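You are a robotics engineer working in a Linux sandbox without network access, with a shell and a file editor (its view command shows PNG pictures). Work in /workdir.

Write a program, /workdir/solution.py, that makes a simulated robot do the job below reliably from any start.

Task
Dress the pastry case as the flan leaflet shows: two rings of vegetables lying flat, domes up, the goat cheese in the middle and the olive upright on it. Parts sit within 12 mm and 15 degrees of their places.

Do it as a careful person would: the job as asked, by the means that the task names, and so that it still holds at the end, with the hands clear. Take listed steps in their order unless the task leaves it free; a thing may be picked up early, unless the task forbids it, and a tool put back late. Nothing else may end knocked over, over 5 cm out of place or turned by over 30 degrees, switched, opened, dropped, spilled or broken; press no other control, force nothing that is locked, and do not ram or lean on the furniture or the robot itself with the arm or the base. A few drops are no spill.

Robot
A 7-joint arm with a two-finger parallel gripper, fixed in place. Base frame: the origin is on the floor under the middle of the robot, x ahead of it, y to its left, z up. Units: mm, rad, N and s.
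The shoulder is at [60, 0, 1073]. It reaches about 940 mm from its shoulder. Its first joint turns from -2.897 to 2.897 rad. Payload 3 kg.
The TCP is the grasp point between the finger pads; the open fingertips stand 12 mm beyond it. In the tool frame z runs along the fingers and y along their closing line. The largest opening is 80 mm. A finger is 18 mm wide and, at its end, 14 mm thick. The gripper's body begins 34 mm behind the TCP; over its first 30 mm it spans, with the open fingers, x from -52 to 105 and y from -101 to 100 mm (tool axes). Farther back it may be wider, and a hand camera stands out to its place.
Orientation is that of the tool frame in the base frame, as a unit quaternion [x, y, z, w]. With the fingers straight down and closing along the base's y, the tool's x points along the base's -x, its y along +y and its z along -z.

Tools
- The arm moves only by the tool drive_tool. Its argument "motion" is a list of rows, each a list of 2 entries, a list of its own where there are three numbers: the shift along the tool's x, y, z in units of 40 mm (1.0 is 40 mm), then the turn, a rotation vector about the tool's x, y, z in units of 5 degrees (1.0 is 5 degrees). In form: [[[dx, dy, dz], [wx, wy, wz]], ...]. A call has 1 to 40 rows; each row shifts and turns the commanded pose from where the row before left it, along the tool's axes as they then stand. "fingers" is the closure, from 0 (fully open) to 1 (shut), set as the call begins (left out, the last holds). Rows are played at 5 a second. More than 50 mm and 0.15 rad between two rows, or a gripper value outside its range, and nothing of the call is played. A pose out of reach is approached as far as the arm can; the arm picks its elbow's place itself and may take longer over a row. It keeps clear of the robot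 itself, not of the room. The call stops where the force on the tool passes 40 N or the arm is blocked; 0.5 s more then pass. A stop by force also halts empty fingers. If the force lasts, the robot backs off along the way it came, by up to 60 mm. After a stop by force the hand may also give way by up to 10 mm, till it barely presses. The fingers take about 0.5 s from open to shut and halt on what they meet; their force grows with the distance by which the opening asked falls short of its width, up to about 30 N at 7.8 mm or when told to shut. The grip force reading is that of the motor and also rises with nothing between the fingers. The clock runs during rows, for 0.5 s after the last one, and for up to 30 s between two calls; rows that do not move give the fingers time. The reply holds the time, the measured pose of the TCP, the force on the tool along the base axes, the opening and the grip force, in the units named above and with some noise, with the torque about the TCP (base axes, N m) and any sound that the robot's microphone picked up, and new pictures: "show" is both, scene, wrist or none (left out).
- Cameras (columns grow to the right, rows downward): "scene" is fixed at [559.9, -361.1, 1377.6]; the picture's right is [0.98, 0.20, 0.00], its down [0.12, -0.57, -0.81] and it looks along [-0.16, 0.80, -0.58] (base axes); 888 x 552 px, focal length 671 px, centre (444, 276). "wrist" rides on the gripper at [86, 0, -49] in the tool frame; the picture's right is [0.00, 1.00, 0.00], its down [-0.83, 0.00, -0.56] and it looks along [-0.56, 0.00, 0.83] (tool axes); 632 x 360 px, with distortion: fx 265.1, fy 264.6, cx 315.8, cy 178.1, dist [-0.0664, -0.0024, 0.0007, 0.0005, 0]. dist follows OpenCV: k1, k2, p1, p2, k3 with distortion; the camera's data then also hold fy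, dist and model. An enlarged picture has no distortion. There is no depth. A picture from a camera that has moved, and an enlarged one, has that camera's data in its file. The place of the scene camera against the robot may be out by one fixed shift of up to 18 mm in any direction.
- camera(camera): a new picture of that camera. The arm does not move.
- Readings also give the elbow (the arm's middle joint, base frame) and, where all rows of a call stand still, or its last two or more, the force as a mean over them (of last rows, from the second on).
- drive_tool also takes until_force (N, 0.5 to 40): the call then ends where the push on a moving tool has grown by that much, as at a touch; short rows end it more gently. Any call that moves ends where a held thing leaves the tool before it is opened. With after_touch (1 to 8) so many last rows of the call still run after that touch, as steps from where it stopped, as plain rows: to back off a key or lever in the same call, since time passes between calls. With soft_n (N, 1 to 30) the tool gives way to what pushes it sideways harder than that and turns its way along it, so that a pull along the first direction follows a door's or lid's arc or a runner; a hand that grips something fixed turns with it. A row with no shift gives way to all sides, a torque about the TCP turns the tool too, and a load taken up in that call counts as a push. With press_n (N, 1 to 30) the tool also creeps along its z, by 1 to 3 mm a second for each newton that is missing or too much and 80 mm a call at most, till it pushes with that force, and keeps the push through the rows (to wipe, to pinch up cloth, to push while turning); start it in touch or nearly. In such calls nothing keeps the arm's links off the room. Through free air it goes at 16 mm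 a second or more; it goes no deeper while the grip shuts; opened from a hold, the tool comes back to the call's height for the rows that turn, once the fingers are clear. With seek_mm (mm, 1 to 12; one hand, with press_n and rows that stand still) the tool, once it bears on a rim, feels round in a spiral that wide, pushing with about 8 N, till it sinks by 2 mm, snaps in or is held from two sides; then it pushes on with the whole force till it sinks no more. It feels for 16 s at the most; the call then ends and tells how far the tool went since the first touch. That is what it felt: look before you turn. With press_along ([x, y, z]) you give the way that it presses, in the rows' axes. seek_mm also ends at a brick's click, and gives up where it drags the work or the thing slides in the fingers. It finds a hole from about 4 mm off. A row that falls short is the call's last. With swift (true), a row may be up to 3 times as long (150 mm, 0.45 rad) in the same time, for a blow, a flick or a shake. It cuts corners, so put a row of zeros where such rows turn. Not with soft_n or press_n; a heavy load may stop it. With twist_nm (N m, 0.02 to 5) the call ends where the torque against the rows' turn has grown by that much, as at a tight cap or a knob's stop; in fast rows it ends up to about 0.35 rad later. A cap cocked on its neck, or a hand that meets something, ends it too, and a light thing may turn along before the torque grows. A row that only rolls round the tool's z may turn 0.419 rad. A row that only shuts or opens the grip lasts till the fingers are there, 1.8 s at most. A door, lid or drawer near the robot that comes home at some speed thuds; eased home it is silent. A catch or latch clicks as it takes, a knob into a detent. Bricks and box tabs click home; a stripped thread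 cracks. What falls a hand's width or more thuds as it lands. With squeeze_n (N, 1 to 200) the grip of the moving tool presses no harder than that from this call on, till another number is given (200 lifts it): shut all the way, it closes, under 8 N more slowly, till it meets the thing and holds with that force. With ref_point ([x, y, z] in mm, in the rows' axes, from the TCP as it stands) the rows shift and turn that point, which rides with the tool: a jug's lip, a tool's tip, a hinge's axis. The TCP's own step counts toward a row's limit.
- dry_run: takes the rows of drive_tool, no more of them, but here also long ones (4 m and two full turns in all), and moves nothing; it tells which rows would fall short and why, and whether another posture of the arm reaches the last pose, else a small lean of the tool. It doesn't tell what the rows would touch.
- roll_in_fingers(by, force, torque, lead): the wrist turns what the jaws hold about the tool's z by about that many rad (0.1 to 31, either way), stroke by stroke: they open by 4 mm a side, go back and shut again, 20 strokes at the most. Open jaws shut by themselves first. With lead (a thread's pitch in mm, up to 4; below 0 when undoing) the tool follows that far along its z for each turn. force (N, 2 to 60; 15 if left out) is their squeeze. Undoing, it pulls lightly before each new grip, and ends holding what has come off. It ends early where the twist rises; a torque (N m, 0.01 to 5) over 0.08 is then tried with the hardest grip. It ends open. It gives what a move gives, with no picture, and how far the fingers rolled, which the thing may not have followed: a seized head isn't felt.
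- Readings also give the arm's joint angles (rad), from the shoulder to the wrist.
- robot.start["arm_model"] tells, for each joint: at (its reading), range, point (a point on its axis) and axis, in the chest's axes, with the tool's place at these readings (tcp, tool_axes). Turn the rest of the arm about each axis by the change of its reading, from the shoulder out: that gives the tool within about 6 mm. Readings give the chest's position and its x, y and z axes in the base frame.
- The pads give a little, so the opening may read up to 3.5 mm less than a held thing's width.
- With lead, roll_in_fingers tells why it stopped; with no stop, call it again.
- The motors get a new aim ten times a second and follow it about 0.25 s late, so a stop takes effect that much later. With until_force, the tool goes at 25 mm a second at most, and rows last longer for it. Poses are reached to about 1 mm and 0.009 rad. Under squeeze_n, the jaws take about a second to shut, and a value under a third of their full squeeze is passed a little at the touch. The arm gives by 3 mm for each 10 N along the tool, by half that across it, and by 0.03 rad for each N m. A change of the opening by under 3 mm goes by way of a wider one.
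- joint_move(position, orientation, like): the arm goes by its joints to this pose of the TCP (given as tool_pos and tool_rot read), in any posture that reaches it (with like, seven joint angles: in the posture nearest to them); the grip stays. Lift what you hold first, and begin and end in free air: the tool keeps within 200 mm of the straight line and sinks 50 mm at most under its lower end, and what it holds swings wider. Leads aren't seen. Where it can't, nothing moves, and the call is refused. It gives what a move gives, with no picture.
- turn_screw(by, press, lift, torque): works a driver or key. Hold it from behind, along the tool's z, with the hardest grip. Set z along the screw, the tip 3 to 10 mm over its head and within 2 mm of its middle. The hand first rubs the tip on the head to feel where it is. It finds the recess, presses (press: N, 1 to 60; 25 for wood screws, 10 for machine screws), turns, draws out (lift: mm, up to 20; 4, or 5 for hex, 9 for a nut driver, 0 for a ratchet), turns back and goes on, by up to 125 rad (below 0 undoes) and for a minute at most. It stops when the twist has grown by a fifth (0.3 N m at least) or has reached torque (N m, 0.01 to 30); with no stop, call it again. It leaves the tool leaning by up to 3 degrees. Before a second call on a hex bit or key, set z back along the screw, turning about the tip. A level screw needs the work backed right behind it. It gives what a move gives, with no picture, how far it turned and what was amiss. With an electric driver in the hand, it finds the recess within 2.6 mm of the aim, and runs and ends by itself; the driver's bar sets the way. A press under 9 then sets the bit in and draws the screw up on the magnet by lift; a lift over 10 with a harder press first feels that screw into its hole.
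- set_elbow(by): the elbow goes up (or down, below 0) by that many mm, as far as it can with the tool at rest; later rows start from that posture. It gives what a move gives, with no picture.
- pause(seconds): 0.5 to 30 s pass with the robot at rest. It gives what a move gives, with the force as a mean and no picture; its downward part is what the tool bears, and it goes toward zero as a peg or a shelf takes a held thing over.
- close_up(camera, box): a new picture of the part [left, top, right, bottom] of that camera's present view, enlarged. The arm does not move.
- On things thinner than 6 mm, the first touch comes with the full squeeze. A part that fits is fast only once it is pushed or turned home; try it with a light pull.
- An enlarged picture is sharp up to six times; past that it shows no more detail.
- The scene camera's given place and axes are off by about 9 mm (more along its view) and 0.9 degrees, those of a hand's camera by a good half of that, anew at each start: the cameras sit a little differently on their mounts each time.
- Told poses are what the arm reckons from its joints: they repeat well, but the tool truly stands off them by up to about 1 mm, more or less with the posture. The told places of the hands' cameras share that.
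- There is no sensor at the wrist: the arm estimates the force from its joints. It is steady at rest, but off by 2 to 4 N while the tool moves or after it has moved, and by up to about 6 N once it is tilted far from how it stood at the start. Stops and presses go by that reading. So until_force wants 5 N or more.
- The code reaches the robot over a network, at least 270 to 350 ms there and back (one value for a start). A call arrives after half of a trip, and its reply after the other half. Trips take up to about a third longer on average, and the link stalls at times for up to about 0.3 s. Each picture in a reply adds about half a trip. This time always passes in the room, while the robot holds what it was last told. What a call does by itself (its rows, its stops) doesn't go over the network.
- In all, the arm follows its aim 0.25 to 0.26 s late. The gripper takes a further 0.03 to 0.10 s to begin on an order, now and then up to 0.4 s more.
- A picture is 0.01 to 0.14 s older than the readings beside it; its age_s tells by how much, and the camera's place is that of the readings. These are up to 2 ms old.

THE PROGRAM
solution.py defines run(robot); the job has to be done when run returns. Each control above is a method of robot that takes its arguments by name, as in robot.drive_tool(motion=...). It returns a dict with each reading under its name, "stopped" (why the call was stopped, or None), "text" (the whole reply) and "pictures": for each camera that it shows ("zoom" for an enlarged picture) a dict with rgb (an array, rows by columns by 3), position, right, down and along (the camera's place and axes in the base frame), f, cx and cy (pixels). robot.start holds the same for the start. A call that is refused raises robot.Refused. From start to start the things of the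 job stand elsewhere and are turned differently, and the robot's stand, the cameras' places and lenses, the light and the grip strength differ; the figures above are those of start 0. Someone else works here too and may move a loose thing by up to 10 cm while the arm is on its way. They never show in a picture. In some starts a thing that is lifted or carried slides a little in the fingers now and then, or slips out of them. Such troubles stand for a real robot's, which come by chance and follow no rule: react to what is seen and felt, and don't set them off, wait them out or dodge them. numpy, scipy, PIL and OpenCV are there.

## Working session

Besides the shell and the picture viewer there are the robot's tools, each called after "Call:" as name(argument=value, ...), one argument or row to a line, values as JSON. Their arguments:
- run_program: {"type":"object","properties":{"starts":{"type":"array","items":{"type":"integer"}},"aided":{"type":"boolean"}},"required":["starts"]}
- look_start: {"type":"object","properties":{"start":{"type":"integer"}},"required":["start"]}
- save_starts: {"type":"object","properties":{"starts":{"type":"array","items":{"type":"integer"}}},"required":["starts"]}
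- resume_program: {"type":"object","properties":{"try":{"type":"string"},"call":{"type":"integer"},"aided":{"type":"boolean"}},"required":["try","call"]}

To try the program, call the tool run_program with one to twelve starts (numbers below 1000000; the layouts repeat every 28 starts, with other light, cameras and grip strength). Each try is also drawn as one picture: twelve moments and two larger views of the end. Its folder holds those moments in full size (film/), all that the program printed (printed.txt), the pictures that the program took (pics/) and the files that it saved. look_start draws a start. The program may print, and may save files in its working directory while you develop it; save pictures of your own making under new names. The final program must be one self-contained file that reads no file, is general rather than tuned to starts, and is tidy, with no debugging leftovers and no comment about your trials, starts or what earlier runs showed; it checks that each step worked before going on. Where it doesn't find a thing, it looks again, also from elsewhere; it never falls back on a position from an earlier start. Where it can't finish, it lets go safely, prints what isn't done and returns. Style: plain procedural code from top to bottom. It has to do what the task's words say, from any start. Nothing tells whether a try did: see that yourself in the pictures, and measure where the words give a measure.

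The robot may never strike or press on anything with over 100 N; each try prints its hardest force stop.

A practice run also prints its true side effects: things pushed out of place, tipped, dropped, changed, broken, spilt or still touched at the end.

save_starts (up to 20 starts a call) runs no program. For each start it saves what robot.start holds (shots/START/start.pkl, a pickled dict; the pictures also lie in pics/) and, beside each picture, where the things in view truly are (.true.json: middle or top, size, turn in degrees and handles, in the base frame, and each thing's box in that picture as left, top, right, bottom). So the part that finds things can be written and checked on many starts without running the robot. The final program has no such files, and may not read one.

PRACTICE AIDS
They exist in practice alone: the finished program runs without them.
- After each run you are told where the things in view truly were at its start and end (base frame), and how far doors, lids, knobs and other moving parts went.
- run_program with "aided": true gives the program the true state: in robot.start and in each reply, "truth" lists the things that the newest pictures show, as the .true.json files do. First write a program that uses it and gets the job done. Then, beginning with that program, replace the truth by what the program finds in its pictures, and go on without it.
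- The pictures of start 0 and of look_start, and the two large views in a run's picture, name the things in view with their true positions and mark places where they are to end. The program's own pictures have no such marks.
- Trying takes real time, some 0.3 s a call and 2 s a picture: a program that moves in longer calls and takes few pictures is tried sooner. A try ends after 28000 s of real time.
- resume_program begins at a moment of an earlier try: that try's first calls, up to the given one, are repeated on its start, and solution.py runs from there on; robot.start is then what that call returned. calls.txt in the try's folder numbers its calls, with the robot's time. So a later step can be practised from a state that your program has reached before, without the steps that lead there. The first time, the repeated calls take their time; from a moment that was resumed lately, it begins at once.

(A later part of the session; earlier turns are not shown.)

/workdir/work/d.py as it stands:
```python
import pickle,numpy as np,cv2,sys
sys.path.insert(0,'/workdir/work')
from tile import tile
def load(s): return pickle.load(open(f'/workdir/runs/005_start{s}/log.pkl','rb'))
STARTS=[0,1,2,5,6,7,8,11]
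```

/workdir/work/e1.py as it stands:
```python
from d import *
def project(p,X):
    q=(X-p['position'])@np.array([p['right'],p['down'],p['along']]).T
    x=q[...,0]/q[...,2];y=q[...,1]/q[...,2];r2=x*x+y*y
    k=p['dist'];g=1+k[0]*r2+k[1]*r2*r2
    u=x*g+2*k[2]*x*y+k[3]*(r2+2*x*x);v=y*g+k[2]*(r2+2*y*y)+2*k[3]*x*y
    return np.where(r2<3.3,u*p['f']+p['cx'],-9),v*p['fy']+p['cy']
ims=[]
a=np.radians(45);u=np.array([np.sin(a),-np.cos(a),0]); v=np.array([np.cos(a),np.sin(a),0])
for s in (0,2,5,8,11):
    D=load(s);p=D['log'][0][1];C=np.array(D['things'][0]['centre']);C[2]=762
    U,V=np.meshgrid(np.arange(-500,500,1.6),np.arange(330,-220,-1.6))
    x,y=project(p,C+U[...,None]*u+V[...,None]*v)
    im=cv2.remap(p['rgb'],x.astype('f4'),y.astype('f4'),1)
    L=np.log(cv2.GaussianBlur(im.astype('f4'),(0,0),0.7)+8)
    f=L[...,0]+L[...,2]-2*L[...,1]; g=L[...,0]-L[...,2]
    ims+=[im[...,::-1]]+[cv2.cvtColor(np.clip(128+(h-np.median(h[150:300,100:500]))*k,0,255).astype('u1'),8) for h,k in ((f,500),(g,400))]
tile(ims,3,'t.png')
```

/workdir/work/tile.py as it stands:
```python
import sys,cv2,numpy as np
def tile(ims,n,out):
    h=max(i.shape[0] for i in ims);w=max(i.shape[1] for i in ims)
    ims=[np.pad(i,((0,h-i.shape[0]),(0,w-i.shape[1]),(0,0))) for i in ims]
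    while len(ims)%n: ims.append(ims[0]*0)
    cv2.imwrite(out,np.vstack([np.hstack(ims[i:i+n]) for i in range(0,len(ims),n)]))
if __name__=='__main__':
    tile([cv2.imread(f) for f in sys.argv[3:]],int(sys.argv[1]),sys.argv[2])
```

View /workdir/work/t.png

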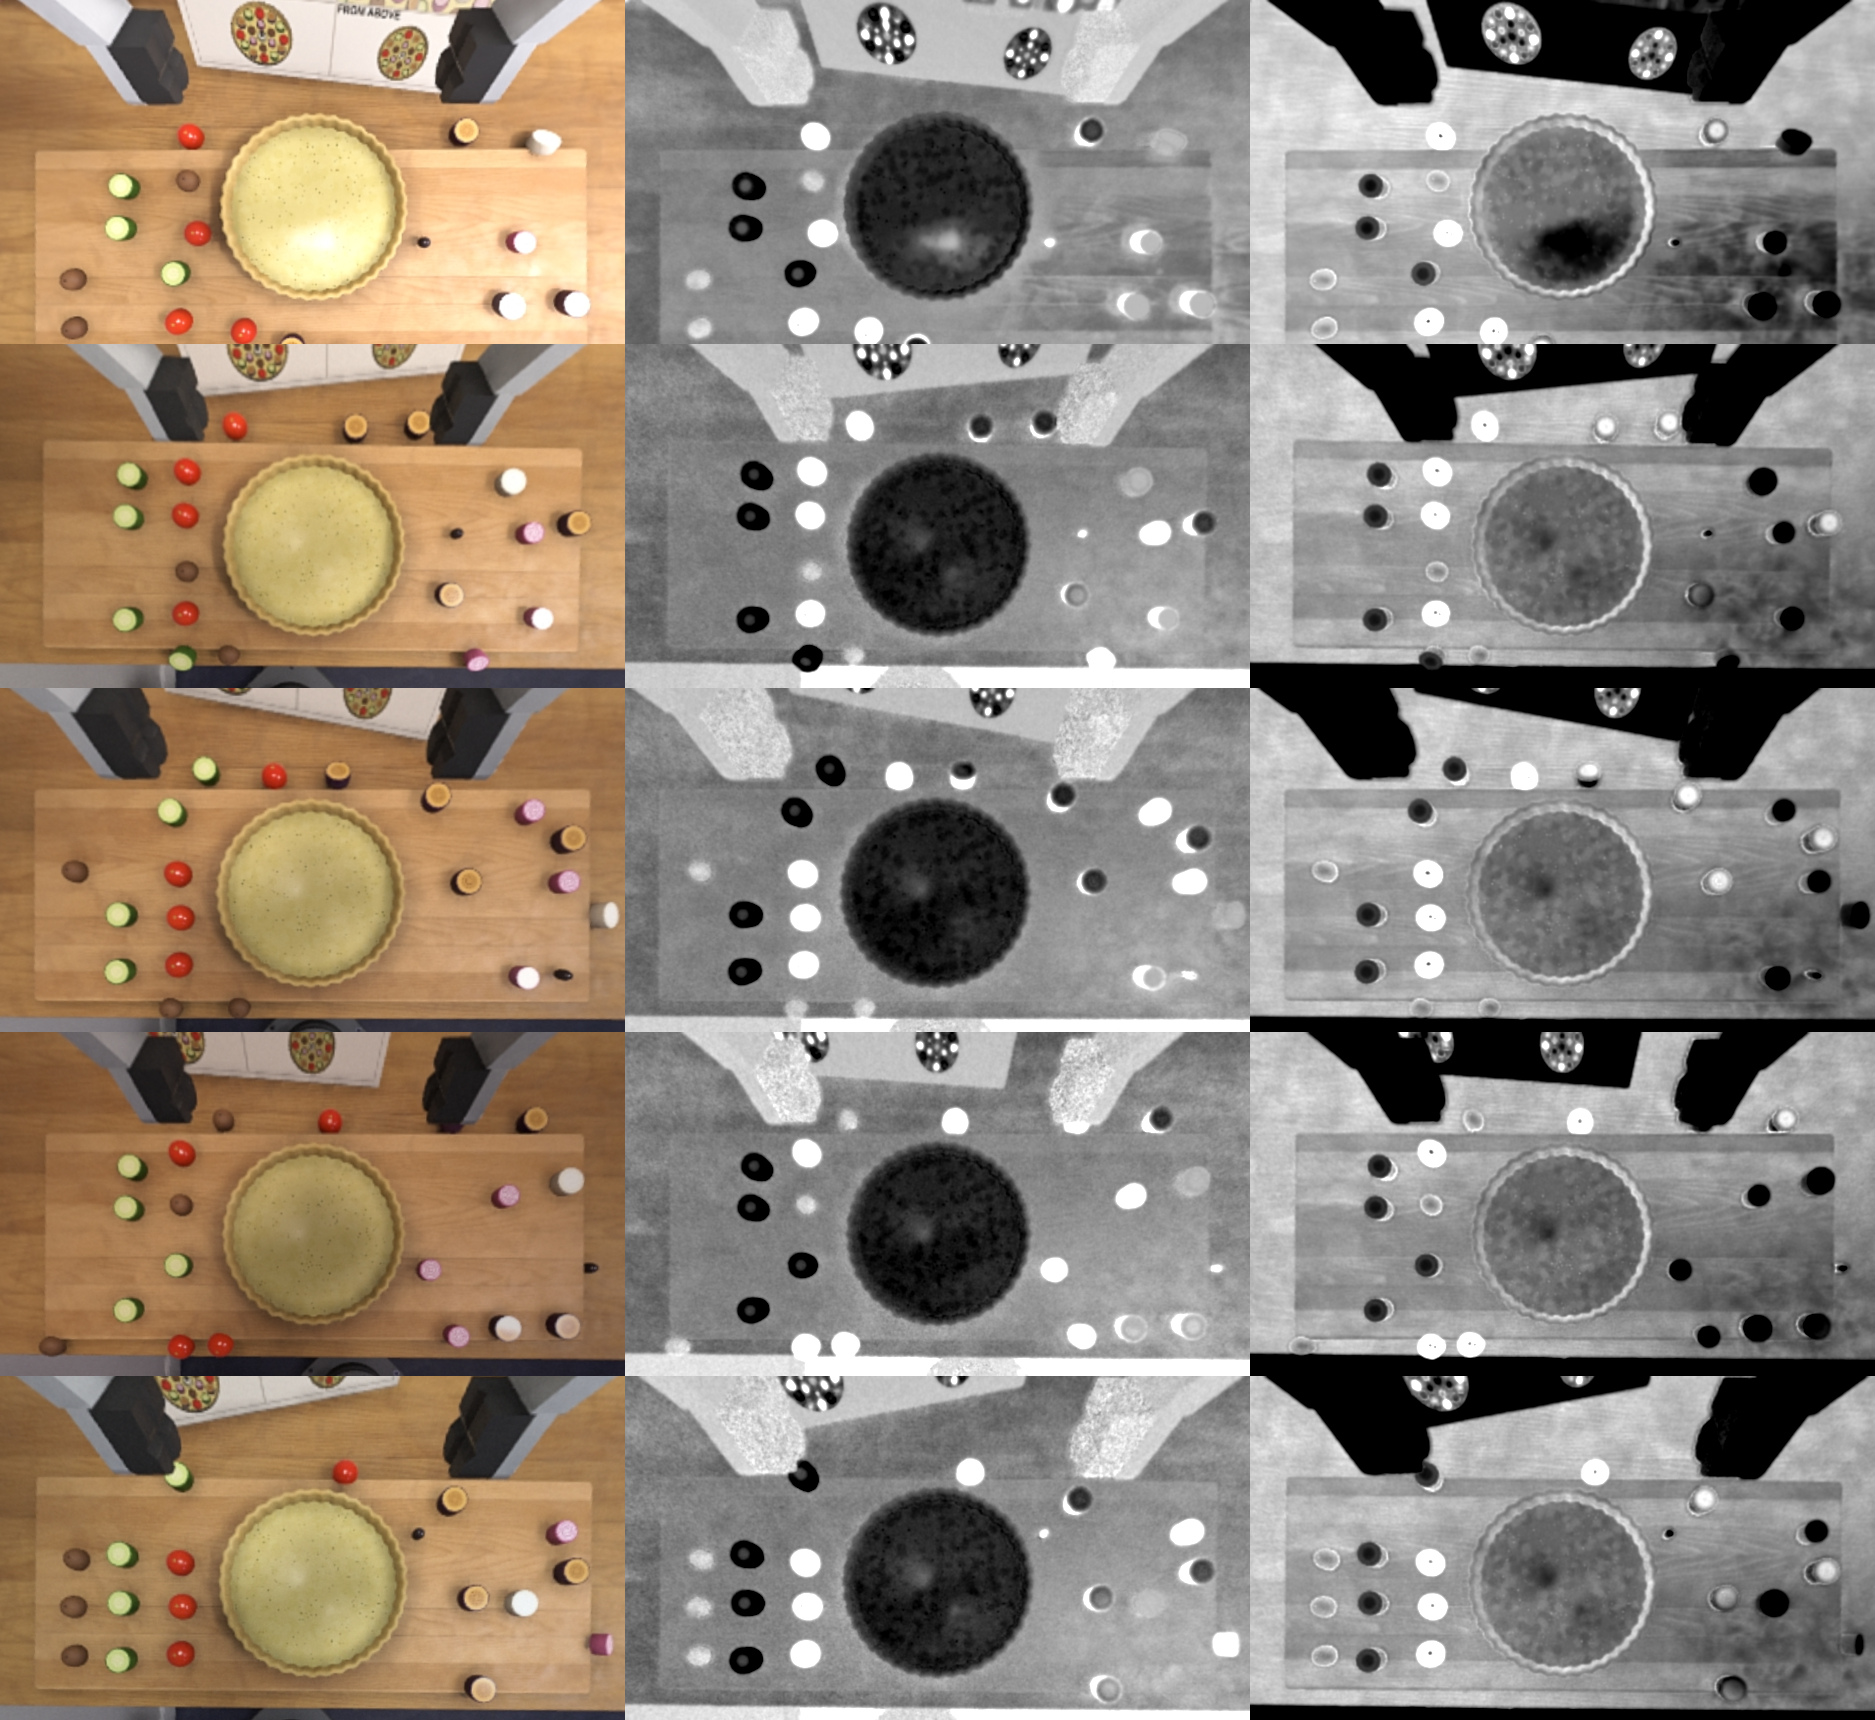

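```bash
cd /workdir/work; cat > e2.py <<'E'
from d import *
from e1 import project
ims=[]
for s in (0,2,5,6,8,11):
    D=load(s); p=D['log'][0][1]
    L=np.log(cv2.GaussianBlur(p['rgb'].astype('f4'),(0,0),0.8)+6); 
    w=[np.median((L[...,0]-L[...,1])[80:240,60:230]),np.median((L[...,2]-L[...,1])[80:240,60:230])]
    print(s,np.round(w,2),[int(np.median(l[1]['rgb'][...,1])) for l in D['log'][:12]])
    im=np.full((600,620,3),200,'u1'); H=np.zeros((600,620)); Cc=np.zeros((600,620,3))
    for tag,p,_,_ in D['log']:
        rgb=cv2.GaussianBlur(p['rgb'].astype('f4'),(0,0),0.8); L=np.log(rgb+6)
        gr=np.hypot(cv2.Sobel(L,5,1,0),cv2.Sobel(L,5,0,1)).max(2)/8
        m=gr<0.05; m[255:]=0
        a=(L[...,0]-L[...,1]-w[0])[m]; b=(L[...,2]-L[...,1]-w[1])[m]
        x=np.clip((a*250+260).astype(int),0,619); y=np.clip((300-b*250).astype(int),0,599)
        np.add.at(H,(y,x),1); np.add.at(Cc,(y,x),rgb[m][:,::-1])
    k=H>1; im[k]=(Cc[k]/H[k][:,None]).astype('u1')
    for t in np.arange(-1,1.5,0.2):
        cv2.line(im,(int(t*250+260),0),(int(t*250+260),600),(255,0,0) if abs(t)<0.01 else (150,150,150),1); cv2.line(im,(0,int(300-t*250)),(620,int(300-t*250)),(255,0,0) if abs(t)<0.01 else (150,150,150),1)
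    ims.append(im)
tile(ims,3,'t.png')
E
python3 e2.py
```

```text
0 [ 0.17 -0.26] [172, 156, 177, 195, 204, 172, 185, 133, 133, 146, 139, 157]
2 [ 0.24 -0.32] [131, 115, 133, 145, 163, 126, 142, 115, 99, 101, 65, 112]
5 [ 0.25 -0.31] [122, 107, 115, 136, 150, 122, 125, 112, 79, 108, 99, 107]
6 [ 0.16 -0.27] [169, 156, 168, 157, 176, 153, 164, 136, 121, 137, 120, 120]
8 [ 0.28 -0.33] [102, 100, 103, 124, 135, 106, 134, 89, 70, 94, 89, 97]
11 [ 0.21 -0.29] [125, 121, 129, 146, 147, 134, 156, 107, 82, 114, 87, 119]
```

View /workdir/work/t.png

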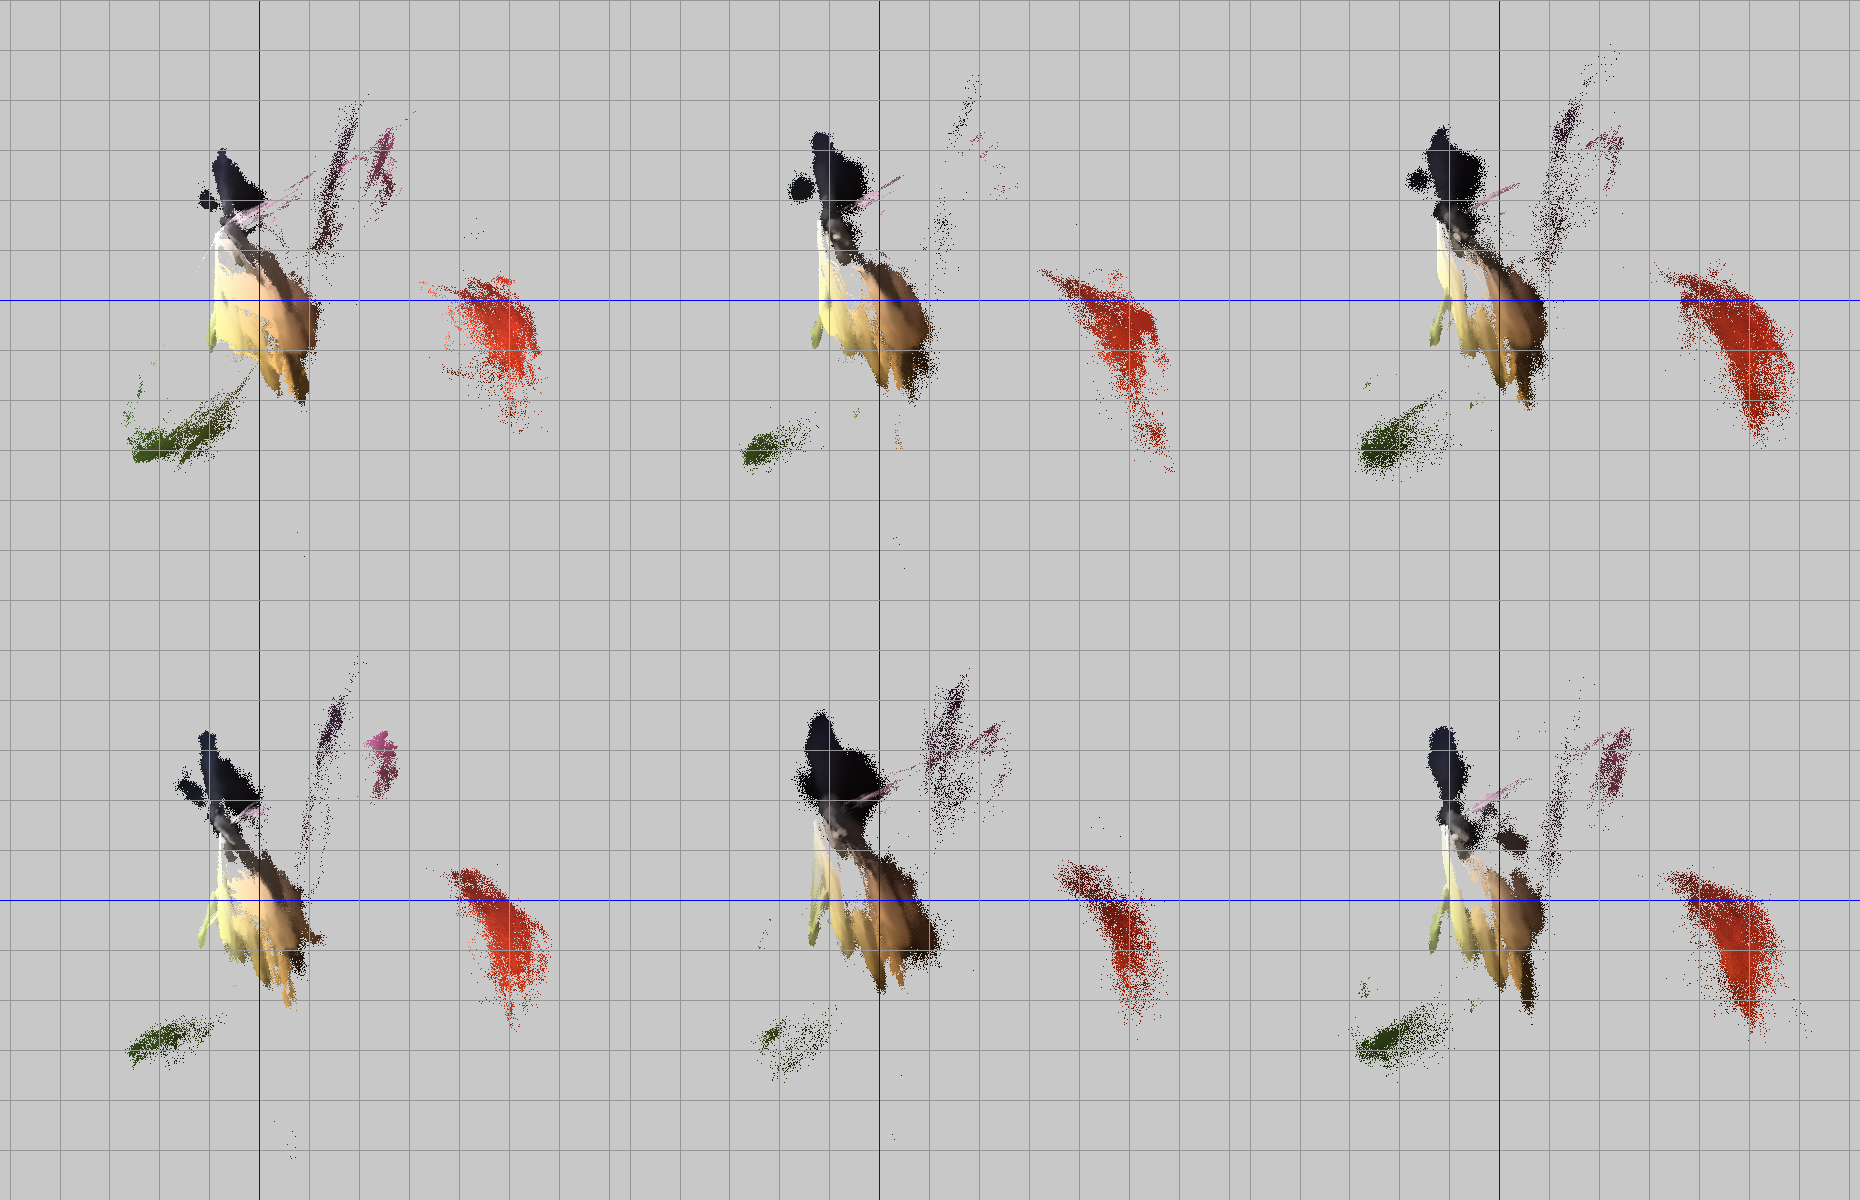

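```bash
cd /workdir/work; cat > p1_head.py <<'E'
"""Dress the pastry case as the flan leaflet shows. Lengths are in mm, angles in rad."""
import cv2
import numpy as np
from scipy import ndimage
from scipy.spatial.transform import Rotation

UP = np.array([0.0, 0.0, 1.0])

# ---------------------------------------------------------------- the things

# The leaflet's steps: kind, ring radius, angles in degrees (90 is the far side).
RECIPE = [("tomato", 96.0, (0, 90, 180, 270)),
          ("courgette", 96.0, (30, 120, 210, 300)),
          ("aubergine", 96.0, (60, 150, 240, 330)),
          ("onion", 49.5, (90, 210, 330)),
          ("mushroom", 49.5, (30, 150, 270)),
          ("cheese", 0.0, (0,)),
          ("olive", 0.0, (0,))]
COUNT = {kind: len(angles) for kind, _, angles in RECIPE}
DOMES = ("tomato", "mushroom")


def disc(radius, height):
    return np.array([(radius - 0.6, 0), (radius, 0.6), (radius, height - 0.6), (radius - 0.6, height)])


def dome(radius, height, skirt):
    t = np.linspace(0, 1.5, 9)
    return np.vstack([(radius, 0), np.c_[radius * np.cos(t), skirt + (height - skirt) * np.sin(t)]])


# Every part is a solid of revolution: (radius, height) pairs from its underside up.
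PROFILE = {"tomato": dome(20, 21, 3), "courgette": disc(19, 17), "aubergine": disc(20, 17),
           "onion": disc(17, 17), "mushroom": dome(17, 18, 3), "cheese": disc(19, 17),
           "olive": np.array([(4.5, 0), (7, 4), (8, 10), (7, 16), (4.5, 20)]),
           "case": np.array([(134.0, 0.0)])}
RADIUS = {kind: p[:, 0].max() for kind, p in PROFILE.items()}
HEIGHT = {kind: p[:, 1].max() for kind, p in PROFILE.items()}
RIM_HEIGHT = 26.0
BOARD_SIZE = np.array([870.0, 330.0])
BOARD_THICKNESS = 12.0
CAMERA_AT = np.array([86.0, 0.0, -49.0])


# ---------------------------------------------------------------- geometry

def unit(v):
    return v / (np.linalg.norm(v, axis=-1, keepdims=True) + 1e-12)


def turn(rotvec):
    return Rotation.from_rotvec(rotvec).as_matrix()


def heading(angle):
    return np.array([np.cos(angle), np.sin(angle), 0.0])


def angle_between(a, b):
    return np.arccos(np.clip(np.sum(a * b, axis=-1), -1, 1))


def ramp(x, low, high):
    return np.clip((x - low) / (high - low), 0, 1)


def across(axis):
    """Two unit vectors square to the axis and to each other."""
    first = unit(np.cross(axis, UP if abs(axis[2]) < 0.7 else heading(0)))
    return np.array([first, np.cross(axis, first)])


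def part(kind, centre, axis=UP):
    return {"kind": kind, "centre": np.array(centre, float), "axis": np.array(axis, float), "score": 0.0}


def surface(thing, count=48):
    """Points on the rings of a thing's profile."""
    profile = PROFILE[thing["kind"]]
    t = np.arange(count) * 2 * np.pi / count
    ring = np.c_[np.cos(t), np.sin(t)] @ across(thing["axis"])
    lift = (profile[:, 1] - HEIGHT[thing["kind"]] / 2)[:, None, None] * thing["axis"]
    return (thing["centre"] + profile[:, 0, None, None] * ring + lift).reshape(-1, 3)
E
cat > p2_see.py <<'E'


# ---------------------------------------------------------------- pictures

def make_view(picture, tool=None, width=80.0):
    """A picture with its camera; with the tool's pose, the fingers are masked out."""
    view = {"rgb": cv2.GaussianBlur(picture["rgb"].astype(np.float32), (0, 0), 0.6),
            "told": (np.array(picture["position"], float),
                     Rotation.from_matrix([picture["right"], picture["down"], picture["along"]]).as_matrix()),
            "focal": np.array([picture["f"], picture.get("fy", picture["f"])]),
            "middle": np.array([picture["cx"], picture["cy"]]),
            "dist": picture.get("dist", np.zeros(5)), "tool": tool, "width": width}
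    aim_view(view, np.zeros(6))
    return view


def aim_view(view, mount):
    """Correct the camera's told pose by the error of its mount (shift and turn, camera axes)."""
    place, axes = view["told"]
    view["place"] = place + mount[:3] @ axes
    view["axes"] = turn(mount[3:]).T @ axes
    hidden = np.ones(view["rgb"].shape[:2], np.uint8)
    hidden[2:-2, 2:-2] = 0
    if view["tool"] is not None:
        tcp, frame = view["tool"]
        slack = 1.0 if mount.any() else 8.0
        for side in (-1, 1):
            for sections in (((12, 0, 15), (-6, 0, 15)), ((-6, 8, 16), (-24, 16, 27), (-45, 10, 27))):
                corners = [(x * (10 + slack), side * (view["width"] / 2 + y), z + dz * slack)
                           for z, near, far in sections for y in (near - slack, far + slack)
                           for x in (-1, 1) for dz in (-1, 1)]
                pixels = project(view, tcp + np.array(corners) @ frame.T)
                cv2.fillConvexPoly(hidden, cv2.convexHull(np.rint(pixels).astype(np.int32)), 1)
    view["free"] = 1.0 - hidden.astype(np.float32)


def project(view, points):
    q = (points - view["place"]) @ view["axes"].T
    xy = q[..., :2] / np.maximum(q[..., 2:], 1.0)
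    x, y = xy[..., 0], xy[..., 1]
    r2 = np.minimum(x * x + y * y, 3.2)
    k1, k2, p1, p2, _ = view["dist"]
    skew = np.stack([2 * p1 * x * y + p2 * (r2 + 2 * x * x), p1 * (r2 + 2 * y * y) + 2 * p2 * x * y], -1)
    bent = xy * (1 + k1 * r2 + k2 * r2 * r2)[..., None] + np.clip(skew, -0.02, 0.02)
    return np.clip(bent * view["focal"] + view["middle"], -2000, 3000)


def sample(view, points):
    """Colours at a 2-D array of points in the room, and which of them are in sight."""
    pixels = project(view, points).astype(np.float32)
    return (cv2.remap(view["rgb"], pixels, None, cv2.INTER_LINEAR),
            cv2.remap(view["free"], pixels, None, cv2.INTER_LINEAR) > 0.99)


def likeness(kind, rgb):
    """How much each colour looks like the outside of that kind of thing, from 0 to 1."""
    log = np.log(rgb + 6)
    red, blue = log[..., 0] - log[..., 1], log[..., 2] - log[..., 1]
    magenta, green, peak = red + blue, rgb[..., 1], rgb.max(-1)
    warmth = (red - blue) / (1.12 - green / 290)
    if kind == "tomato":
        return ramp(red, 0.5, 0.85) * ramp(blue, 0.1, -0.1)
    if kind == "courgette":
        return ramp(red - green / 1200, 0.1, -0.12) * ramp(blue, -0.15, -0.35) * ramp(green, 215, 160)
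    if kind == "aubergine":
        return ramp(magenta, 0.0, 0.35) * ramp(red, 0.12, 0.28) * ramp(blue, -0.35, -0.15) * ramp(peak, 130, 80)
    if kind == "onion":
        return ramp(magenta, 0.08, 0.3) * ramp(red, 0.05, 0.15) * ramp(blue, -0.2, 0.0) * ramp(peak, 45, 80)
    if kind == "mushroom":
        return ramp(magenta, -0.06, 0.08) * ramp(red, 0.18, 0.27) * ramp(red, 0.7, 0.55) * ramp(blue, 0.0, -0.1)
    if kind == "cheese":
        return ramp(warmth, 0.75, 0.4) * ramp(abs(magenta - 0.03), 0.22, 0.12) * ramp(peak, 35, 60)
    if kind == "olive":
        return ramp(peak, 100, 50) * ramp(blue, -0.4, -0.15) * ramp(red, 0.6, 0.45)
    if kind == "case":
        return ramp(magenta + 0.5 * blue + red * 0 - 0.7 * red * 0, 0, 0 - 1) * 0 + ramp(red + 0.55 * blue, 0.06, -0.04) * ramp(peak, 45, 75)
    return ramp(red, 0.05, 0.12) * ramp(red, 0.6, 0.5) * ramp(blue, -0.05, -0.15) * ramp(red + 0.55 * blue, -0.08, -0.02)


# ---------------------------------------------------------------- fitting outlines

def outline(view, thing):
    """Points along the thing's outline as this camera sees it, and the outward direction at each."""
    count = 160 if thing["kind"] == "case" else 48
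    points = surface(thing, count)
    rays = points - view["place"]
    sight = unit(thing["centre"] - view["place"]) if thing["kind"] != "case" else -UP
    flat = (rays @ across(sight).T) / np.maximum(rays @ sight, 1.0)[:, None]
    order = cv2.convexHull((flat * 1000).astype(np.float32), returnPoints=False)[:, 0]
    order = np.append(order, order[0])
    length = np.append(0, np.cumsum(np.linalg.norm(np.diff(flat[order], axis=0), axis=1) + 1e-9))
    at = (np.arange(count) + 0.5) / count * length[-1]
    i = np.searchsorted(length, at) - 1
    first, second = points[order[i]], points[order[i + 1]]
    spots = first + (second - first) * ((at - length[i]) / (length[i + 1] - length[i]))[:, None]
    outward = unit(np.cross(first - view["place"], second - first))
    return spots, outward * np.sign(np.sum(outward * (spots - thing["centre"]), axis=1))[:, None]


def find_edges(view, thing, reach):
    """Search across the outline for the thing's edge: points, directions, offsets, strengths, mm a pixel."""
    spots, outward = outline(view, thing)
    pixel = np.linalg.norm(thing["centre"] - view["place"]) / view["focal"][0]
    step = max(pixel / 2, reach / 24)
    half = int(np.ceil(reach / step)) + 2
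    offsets = np.arange(-half - 4, half + 5) * step
    rgb, seen = sample(view, spots[:, None] + offsets[:, None] * outward[:, None])
    inside = likeness(thing["kind"], rgb)
    if thing["kind"] in ("courgette", "aubergine", "onion"):
        glare = ramp(rgb.min(-1), 205, 235)
        inside = np.maximum(inside, 0.6 * glare)
    drop = np.maximum(inside[:, :-8], inside[:, 2:-6]) - np.maximum(inside[:, 8:], inside[:, 7:-1])
    slope = np.linalg.norm(rgb[:, 5:-3] - rgb[:, 3:-5], axis=-1)
    offsets = offsets[4:-4]
    contrast = ramp(slope / (rgb[:, 4:-4].mean(-1) + 30), 0.02, 0.15)
    strength = np.maximum(drop, 0) * contrast * (seen[:, :-8] & seen[:, 8:])
    strength[:, 1:-1] *= (slope[:, 1:-1] >= slope[:, :-2]) & (slope[:, 1:-1] >= slope[:, 2:])
    best = 1 + np.argmax((strength * np.exp(-0.5 * (offsets / (half * step)) ** 2))[:, 1:-1], axis=1)
    line = np.arange(len(spots))
    before, peak, after = slope[line, best - 1], slope[line, best], slope[line, best + 1]
    found = offsets[best] + step * np.clip((after - before) / (2 * (2 * peak - before - after) + 1e-6), -0.5, 0.5)
    keep = seen[:, half:half + 9].all(axis=1)
    return spots[keep], outward[keep], found[keep], ramp(strength[line, best], 0.05, 0.4)[keep], pixel


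def edge_equations(view, thing, reach):
    """Normal equations for the thing's shift and turn and the camera's mount, and how well the edges agree."""
    spots, outward, found, strength, pixel = find_edges(view, thing, reach)
    noise = 0.25 + 0.4 * pixel + (1.5 if thing["kind"] == "case" else 0.0)
    weight = strength / (1 + (found / max(reach / 2.5, noise)) ** 2) ** 2 / noise ** 2
    rows = np.c_[outward, np.cross(spots - thing["centre"], outward),
                 -outward @ view["axes"].T, -np.cross(spots - view["place"], outward) @ view["axes"].T, found]
    # Blur shifts all edges of one picture alike, so their common offset counts for little.
    common = weight @ rows
    normal = (rows.T * weight) @ rows - np.outer(common, common) / (weight.sum() + 1 / (0.1 + 0.4 * pixel) ** 2)
    return normal, np.sum(strength * np.exp(-0.5 * (found / (1.5 * noise)) ** 2)), len(spots)


def in_sight(view, thing):
    if thing["kind"] == "case":
        return sample(view, surface(thing)[None])[1].mean() > 0.25
    return sample(view, surface(thing, 8)[None])[1].mean() > 0.5


def nudge(thing, change):
    thing["centre"] = thing["centre"] + change[:3]
    thing["axis"] = turn(change[3:6] * min(1.0, 0.3 / (np.linalg.norm(change[3:6]) + 1e-9))) @ thing["axis"]


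def fit(views, thing, reaches, level=False):
    """A copy of the thing, moved till its outline lies on the edges; level keeps its height and axis."""
    thing = dict(thing)
    views = [view for view in views if in_sight(view, thing)]
    thing["score"], thing["seen"] = 0.0, len(views)
    for reach in reaches if views else ():
        terms = [edge_equations(view, thing, reach) for view in views]
        normal = sum(term[0] for term in terms)
        thing["score"] = sum(term[1] for term in terms) / max(sum(term[2] for term in terms), 24)
        damping = [0.02, 0.02, 1e9, 1e12, 1e12, 1e12] if level else [0.02, 0.02, 0.1] + [8 * reach] * 3
        nudge(thing, np.linalg.solve(normal[:6, :6] + np.diag(damping), normal[:6, -1]))
    return thing


def calibrate(views, things, mount, reaches):
    """Solve for the error of the hand camera's mount together with the poses of the things."""
    for reach in reaches:
        prior = np.array([1 / 25.0] * 3 + [1 / 0.012 ** 2] * 3)
        total = np.c_[np.diag(prior), -prior * mount]
        solved = []
        for thing in things:
            normal = sum((edge_equations(view, thing, reach)[0] for view in views if in_sight(view, thing)),
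                         np.zeros((13, 13)))
            damping = [0.02, 0.02, 0.1] + [8 * reach if reach < 5 else 1e6] * 3
            solved.append(np.linalg.solve(normal[:6, :6] + np.diag(damping), normal[:6, 6:]))
            total += normal[6:12, 6:] - normal[6:12, :6] @ solved[-1]
        change = np.linalg.solve(total[:, :6], total[:, 6])
        for thing, gain in zip(things, solved):
            nudge(thing, gain[:, 6] - gain[:, :6] @ change)
        mount = mount + change
        for view in views:
            aim_view(view, mount)
    return mount
E
cat > lib.py <<'E'
import glob
for f in sorted(glob.glob('/workdir/work/p[0-9]_*.py')): exec(compile(open(f).read(),f,'exec'))
from d import *
CAMAX=np.array([[0,1,0],[-0.8269,0,-0.5625],[-0.5625,0,0.8269]])
def tool_of(pic,pos):
    Rc=np.array([pic['right'],pic['down'],pic['along']]); return np.array(pos,float),Rotation.from_matrix(Rc.T@CAMAX).as_matrix()
def kind_of(t):
    for k in list(COUNT)+['case']:
        if k in t['name']: return k
def draw(view,things,scale=1,box=None):
    im=cv2.resize(view['rgb'][...,::-1]*(0.6+0.4*view['free'][...,None]),None,fx=scale,fy=scale,interpolation=cv2.INTER_CUBIC).clip(0,255).astype('u1').copy()
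    for t in things:
        if not in_sight(view,t): continue
        p=(project(view,outline(view,t)[0])+.5)*scale-.5
        for q in p: cv2.circle(im,tuple(np.rint(q).astype(int)),0 if scale<2 else 1,(255,255,0),-1)
        q=(project(view,np.array([t['centre'],t['centre']+t['axis']*20]))+.5)*scale-.5
        cv2.line(im,tuple(np.rint(q[0]).astype(int)),tuple(np.rint(q[1]).astype(int)),(255,0,0),1)
    return im
def crop(view,t,n=220,w=70):
    c=project(view,t['centre']); s=n/(w/np.linalg.norm(t['centre']-view['place'])*view['focal'][0])
    M=np.array([[s,0,n/2-s*c[0]],[0,s,n/2-s*c[1]]])
    im=cv2.warpAffine(view['rgb'][...,::-1]*(0.6+0.4*view['free'][...,None]),M,(n,n),flags=cv2.INTER_CUBIC).clip(0,255).astype('u1').copy()
    p=project(view,outline(view,t)[0])*s+M[:,2]
    for q in p: cv2.circle(im,tuple(np.rint(q).astype(int)),1,(255,255,0),-1)
    cv2.putText(im,'%s %.2f %d z%.0f'%(t['kind'][:3],t['score'],np.degrees(angle_between(t['axis'],UP)),t['centre'][2]),(2,12),0,0.45,(255,255,255),1)
    return im
E
cat > e3.py <<'E'
from lib import *
import time
np.set_printoptions(precision=2,suppress=True,linewidth=170)
out={}
for s in STARTS:
    D=load(s); t0=time.time()
    V=[make_view(p,tool_of(p,pos),w) for tag,p,pos,w in D['log']]
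    T=[t for t in D['things'] if kind_of(t) in('tomato','courgette','onion','aubergine')]
    th=[part(kind_of(t),np.array(t['centre'])+[2,-2,3]) for t in T]
    m=calibrate(V[:7],th,np.zeros(6),[12,12,9,7,5,4,3,2.5,2,2,2])
    th=[fit(V[:7],t,[2]) for t in th]
    e=np.array([a['centre']-b['centre'] for a,b in zip(th,T)])
    print(s,m[:3],np.degrees(m[3:]),'med',np.median(e,0),'sd',np.median(abs(e-np.median(e,0)),0)*1.5,'t%.1f'%(time.time()-t0),'score',np.sort([t['score'] for t in th])[[0,1,6,-1]])
    print('   tilt',np.array([np.degrees(angle_between(a['axis'],UP))-b['tilt'] for a,b in zip(th,T)]).round(0))
    out[s]=m
pickle.dump(out,open('mounts.pkl','wb'))
E
python3 e3.py
```

```text
0 [-0.02  3.73  7.81] [-0.36  0.21 -0.17] med [0.3  1.12 4.16] sd [2.41 1.44 0.92] t1.3 score [0.   0.35 0.69 0.9 ]
   tilt [  4. -30.   2.   3.   6.   3.   2.   7.   6.   3.   6.   4.   1.   4.  -4.]
1 [-3.14  0.34 -4.01] [ 0.36  0.29 -0.06] med [-0.57  1.15  1.79] sd [0.12 0.55 1.17] t1.5 score [0.37 0.4  0.66 0.94]
   tilt [-6.  9.  9.  2. 11. -6.  1. 16. 14.  0. -7.  7.  1.  4.]
2 [ 3.05 -2.46  0.17] [ 0.35 -0.34 -0.69] med [ 0.41 -0.52  1.2 ] sd [0.38 0.87 0.69] t1.3 score [0.19 0.26 0.72 0.91]
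   tilt [  1.   4.   6.   6. -19.   6.   2.   2.   7.   1.   2.   6.   4. -12.]
5 [-5.29  0.15 14.34] [-0.08  0.32 -0.08] med [-0.38  0.46  1.25] sd [0.42 0.51 1.05] t1.5 score [0.   0.22 0.66 0.95]
   tilt [ 2.  8.  5.  2.  8.  7.  2.  4. 12. -6.  3. -4.  5.  2.  1.]
6 [-2.24 -0.3  -0.58] [-0.03 -0.25  0.3 ] med [-0.41 -0.51  0.55] sd [0.42 0.67 2.02] t1.4 score [0.26 0.27 0.6  0.9 ]
   tilt [-11.  11.   2.   3.  14.  -6.   3.  10.  14.   2.  11.  -2.  -3.   2.]
7 [ 4.32 -0.58  1.14] [-0.26  0.42 -0.2 ] med [-1.47  0.    0.36] sd [0.54 0.88 0.64] t1.3 score [0.27 0.34 0.68 0.92]
   tilt [-5.  2.  5.  2.  3. -0.  3.  3.  4.  2.  0.  5. 12. 17.]
8 [-1.16 -4.44  1.59] [-0.2   0.26 -0.43] med [0.47 0.72 1.08] sd [0.53 0.51 1.04] t1.3 score [0.29 0.4  0.62 0.93]
   tilt [ -6.   2.  15. -10.   3.  -3.   3.   1.   9.   5.   4.   7.   2.   8.]
11 [-0.12  2.26 16.64] [-0.19  0.13 -0.58] med [-0.29  1.01  0.63] sd [0.57 0.97 0.84] t1.3 score [0.26 0.33 0.67 0.93]
   tilt [  1.   5.   8.   2.   1.   6.   2.   5.  10.  -0.   1.  13.   3. -22.]
```

```bash
cd /workdir/work; cat >> lib.py <<'E'
def crop_e(view,t,reach=3,n=220,w=70):
    im=crop(view,t,n,w)
    c=project(view,t['centre']); s=n/(w/np.linalg.norm(t['centre']-view['place'])*view['focal'][0])
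    sp,o,f,st,_=find_edges(view,t,reach)
    if len(sp):
        for q,k in zip((project(view,sp+o*f[:,None])-c)*s+n/2,st):
            if k>0.05: cv2.circle(im,tuple(np.rint(q).astype(int)),2 if k>.5 else 1,(0,255,255) if k>.5 else (255,0,255),-1)
    return im
np.set_printoptions(precision=2,suppress=True,linewidth=170)
E
cat > e4.py <<'E'
from lib import *
M=pickle.load(open('mounts.pkl','rb'))
ims=[]
for s in (1,8):
    D=load(s)
    V=[make_view(p,tool_of(p,pos),w) for tag,p,pos,w in D['log']]
    for v in V: aim_view(v,M[s])
    for i,l in enumerate(D['log']):
        if l[0][0]=='A' and len(ims)<48:
            T=l[0][1]; t=fit(V[i:i+2],part(kind_of(T),T['centre']),[8,6,5,4,3,3,2,2,1.5,1.5])
            print(s,T['name'],t['centre']-T['centre'],T['tilt'],round(np.degrees(angle_between(t['axis'],UP))),round(t['score'],2))
            far=[v for v in V[:7] if in_sight(v,t)]
            ims+=[crop_e(v,t) for v in V[i:i+2]+far[:1]]
tile(ims[:45],9,'t.png')
E
python3 e4.py
```

```text
1 mushroom cap [ 0.76  2.   -0.22] 27 22 0.83
1 courgette round [-0.67  1.46  1.86] 0 2 0.7
1 tomato half [-0.91  1.81  1.29] 0 2 0.86
1 tomato half [-0.93  1.14 -1.3 ] 24 35 0.82
1 courgette round [-1.15  1.38 -0.02] 23 23 0.73
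1 courgette round [0.59 2.51 2.06] 0 14 0.59
1 tomato half [-0.52  1.19  0.52] 19 19 0.83
1 aubergine round [-0.71  1.6   2.74] 26 3 0.45
1 onion round [-0.7   1.12  1.44] 0 4 0.44
8 mushroom cap [1.1  0.86 0.4 ] 26 22 0.84
8 courgette round [-0.28  1.29  0.3 ] 0 7 0.59
8 tomato half [ 1.64  0.66 -1.55] 24 27 0.79
8 tomato half [1.07 2.58 0.42] 27 15 0.8
8 tomato half [2.04 1.96 1.58] 0 15 0.66
8 onion round [ 0.39  1.91 -0.23] 0 4 0.68
8 aubergine round [ 0.73  2.25 -0.44] 19 15 0.56
```

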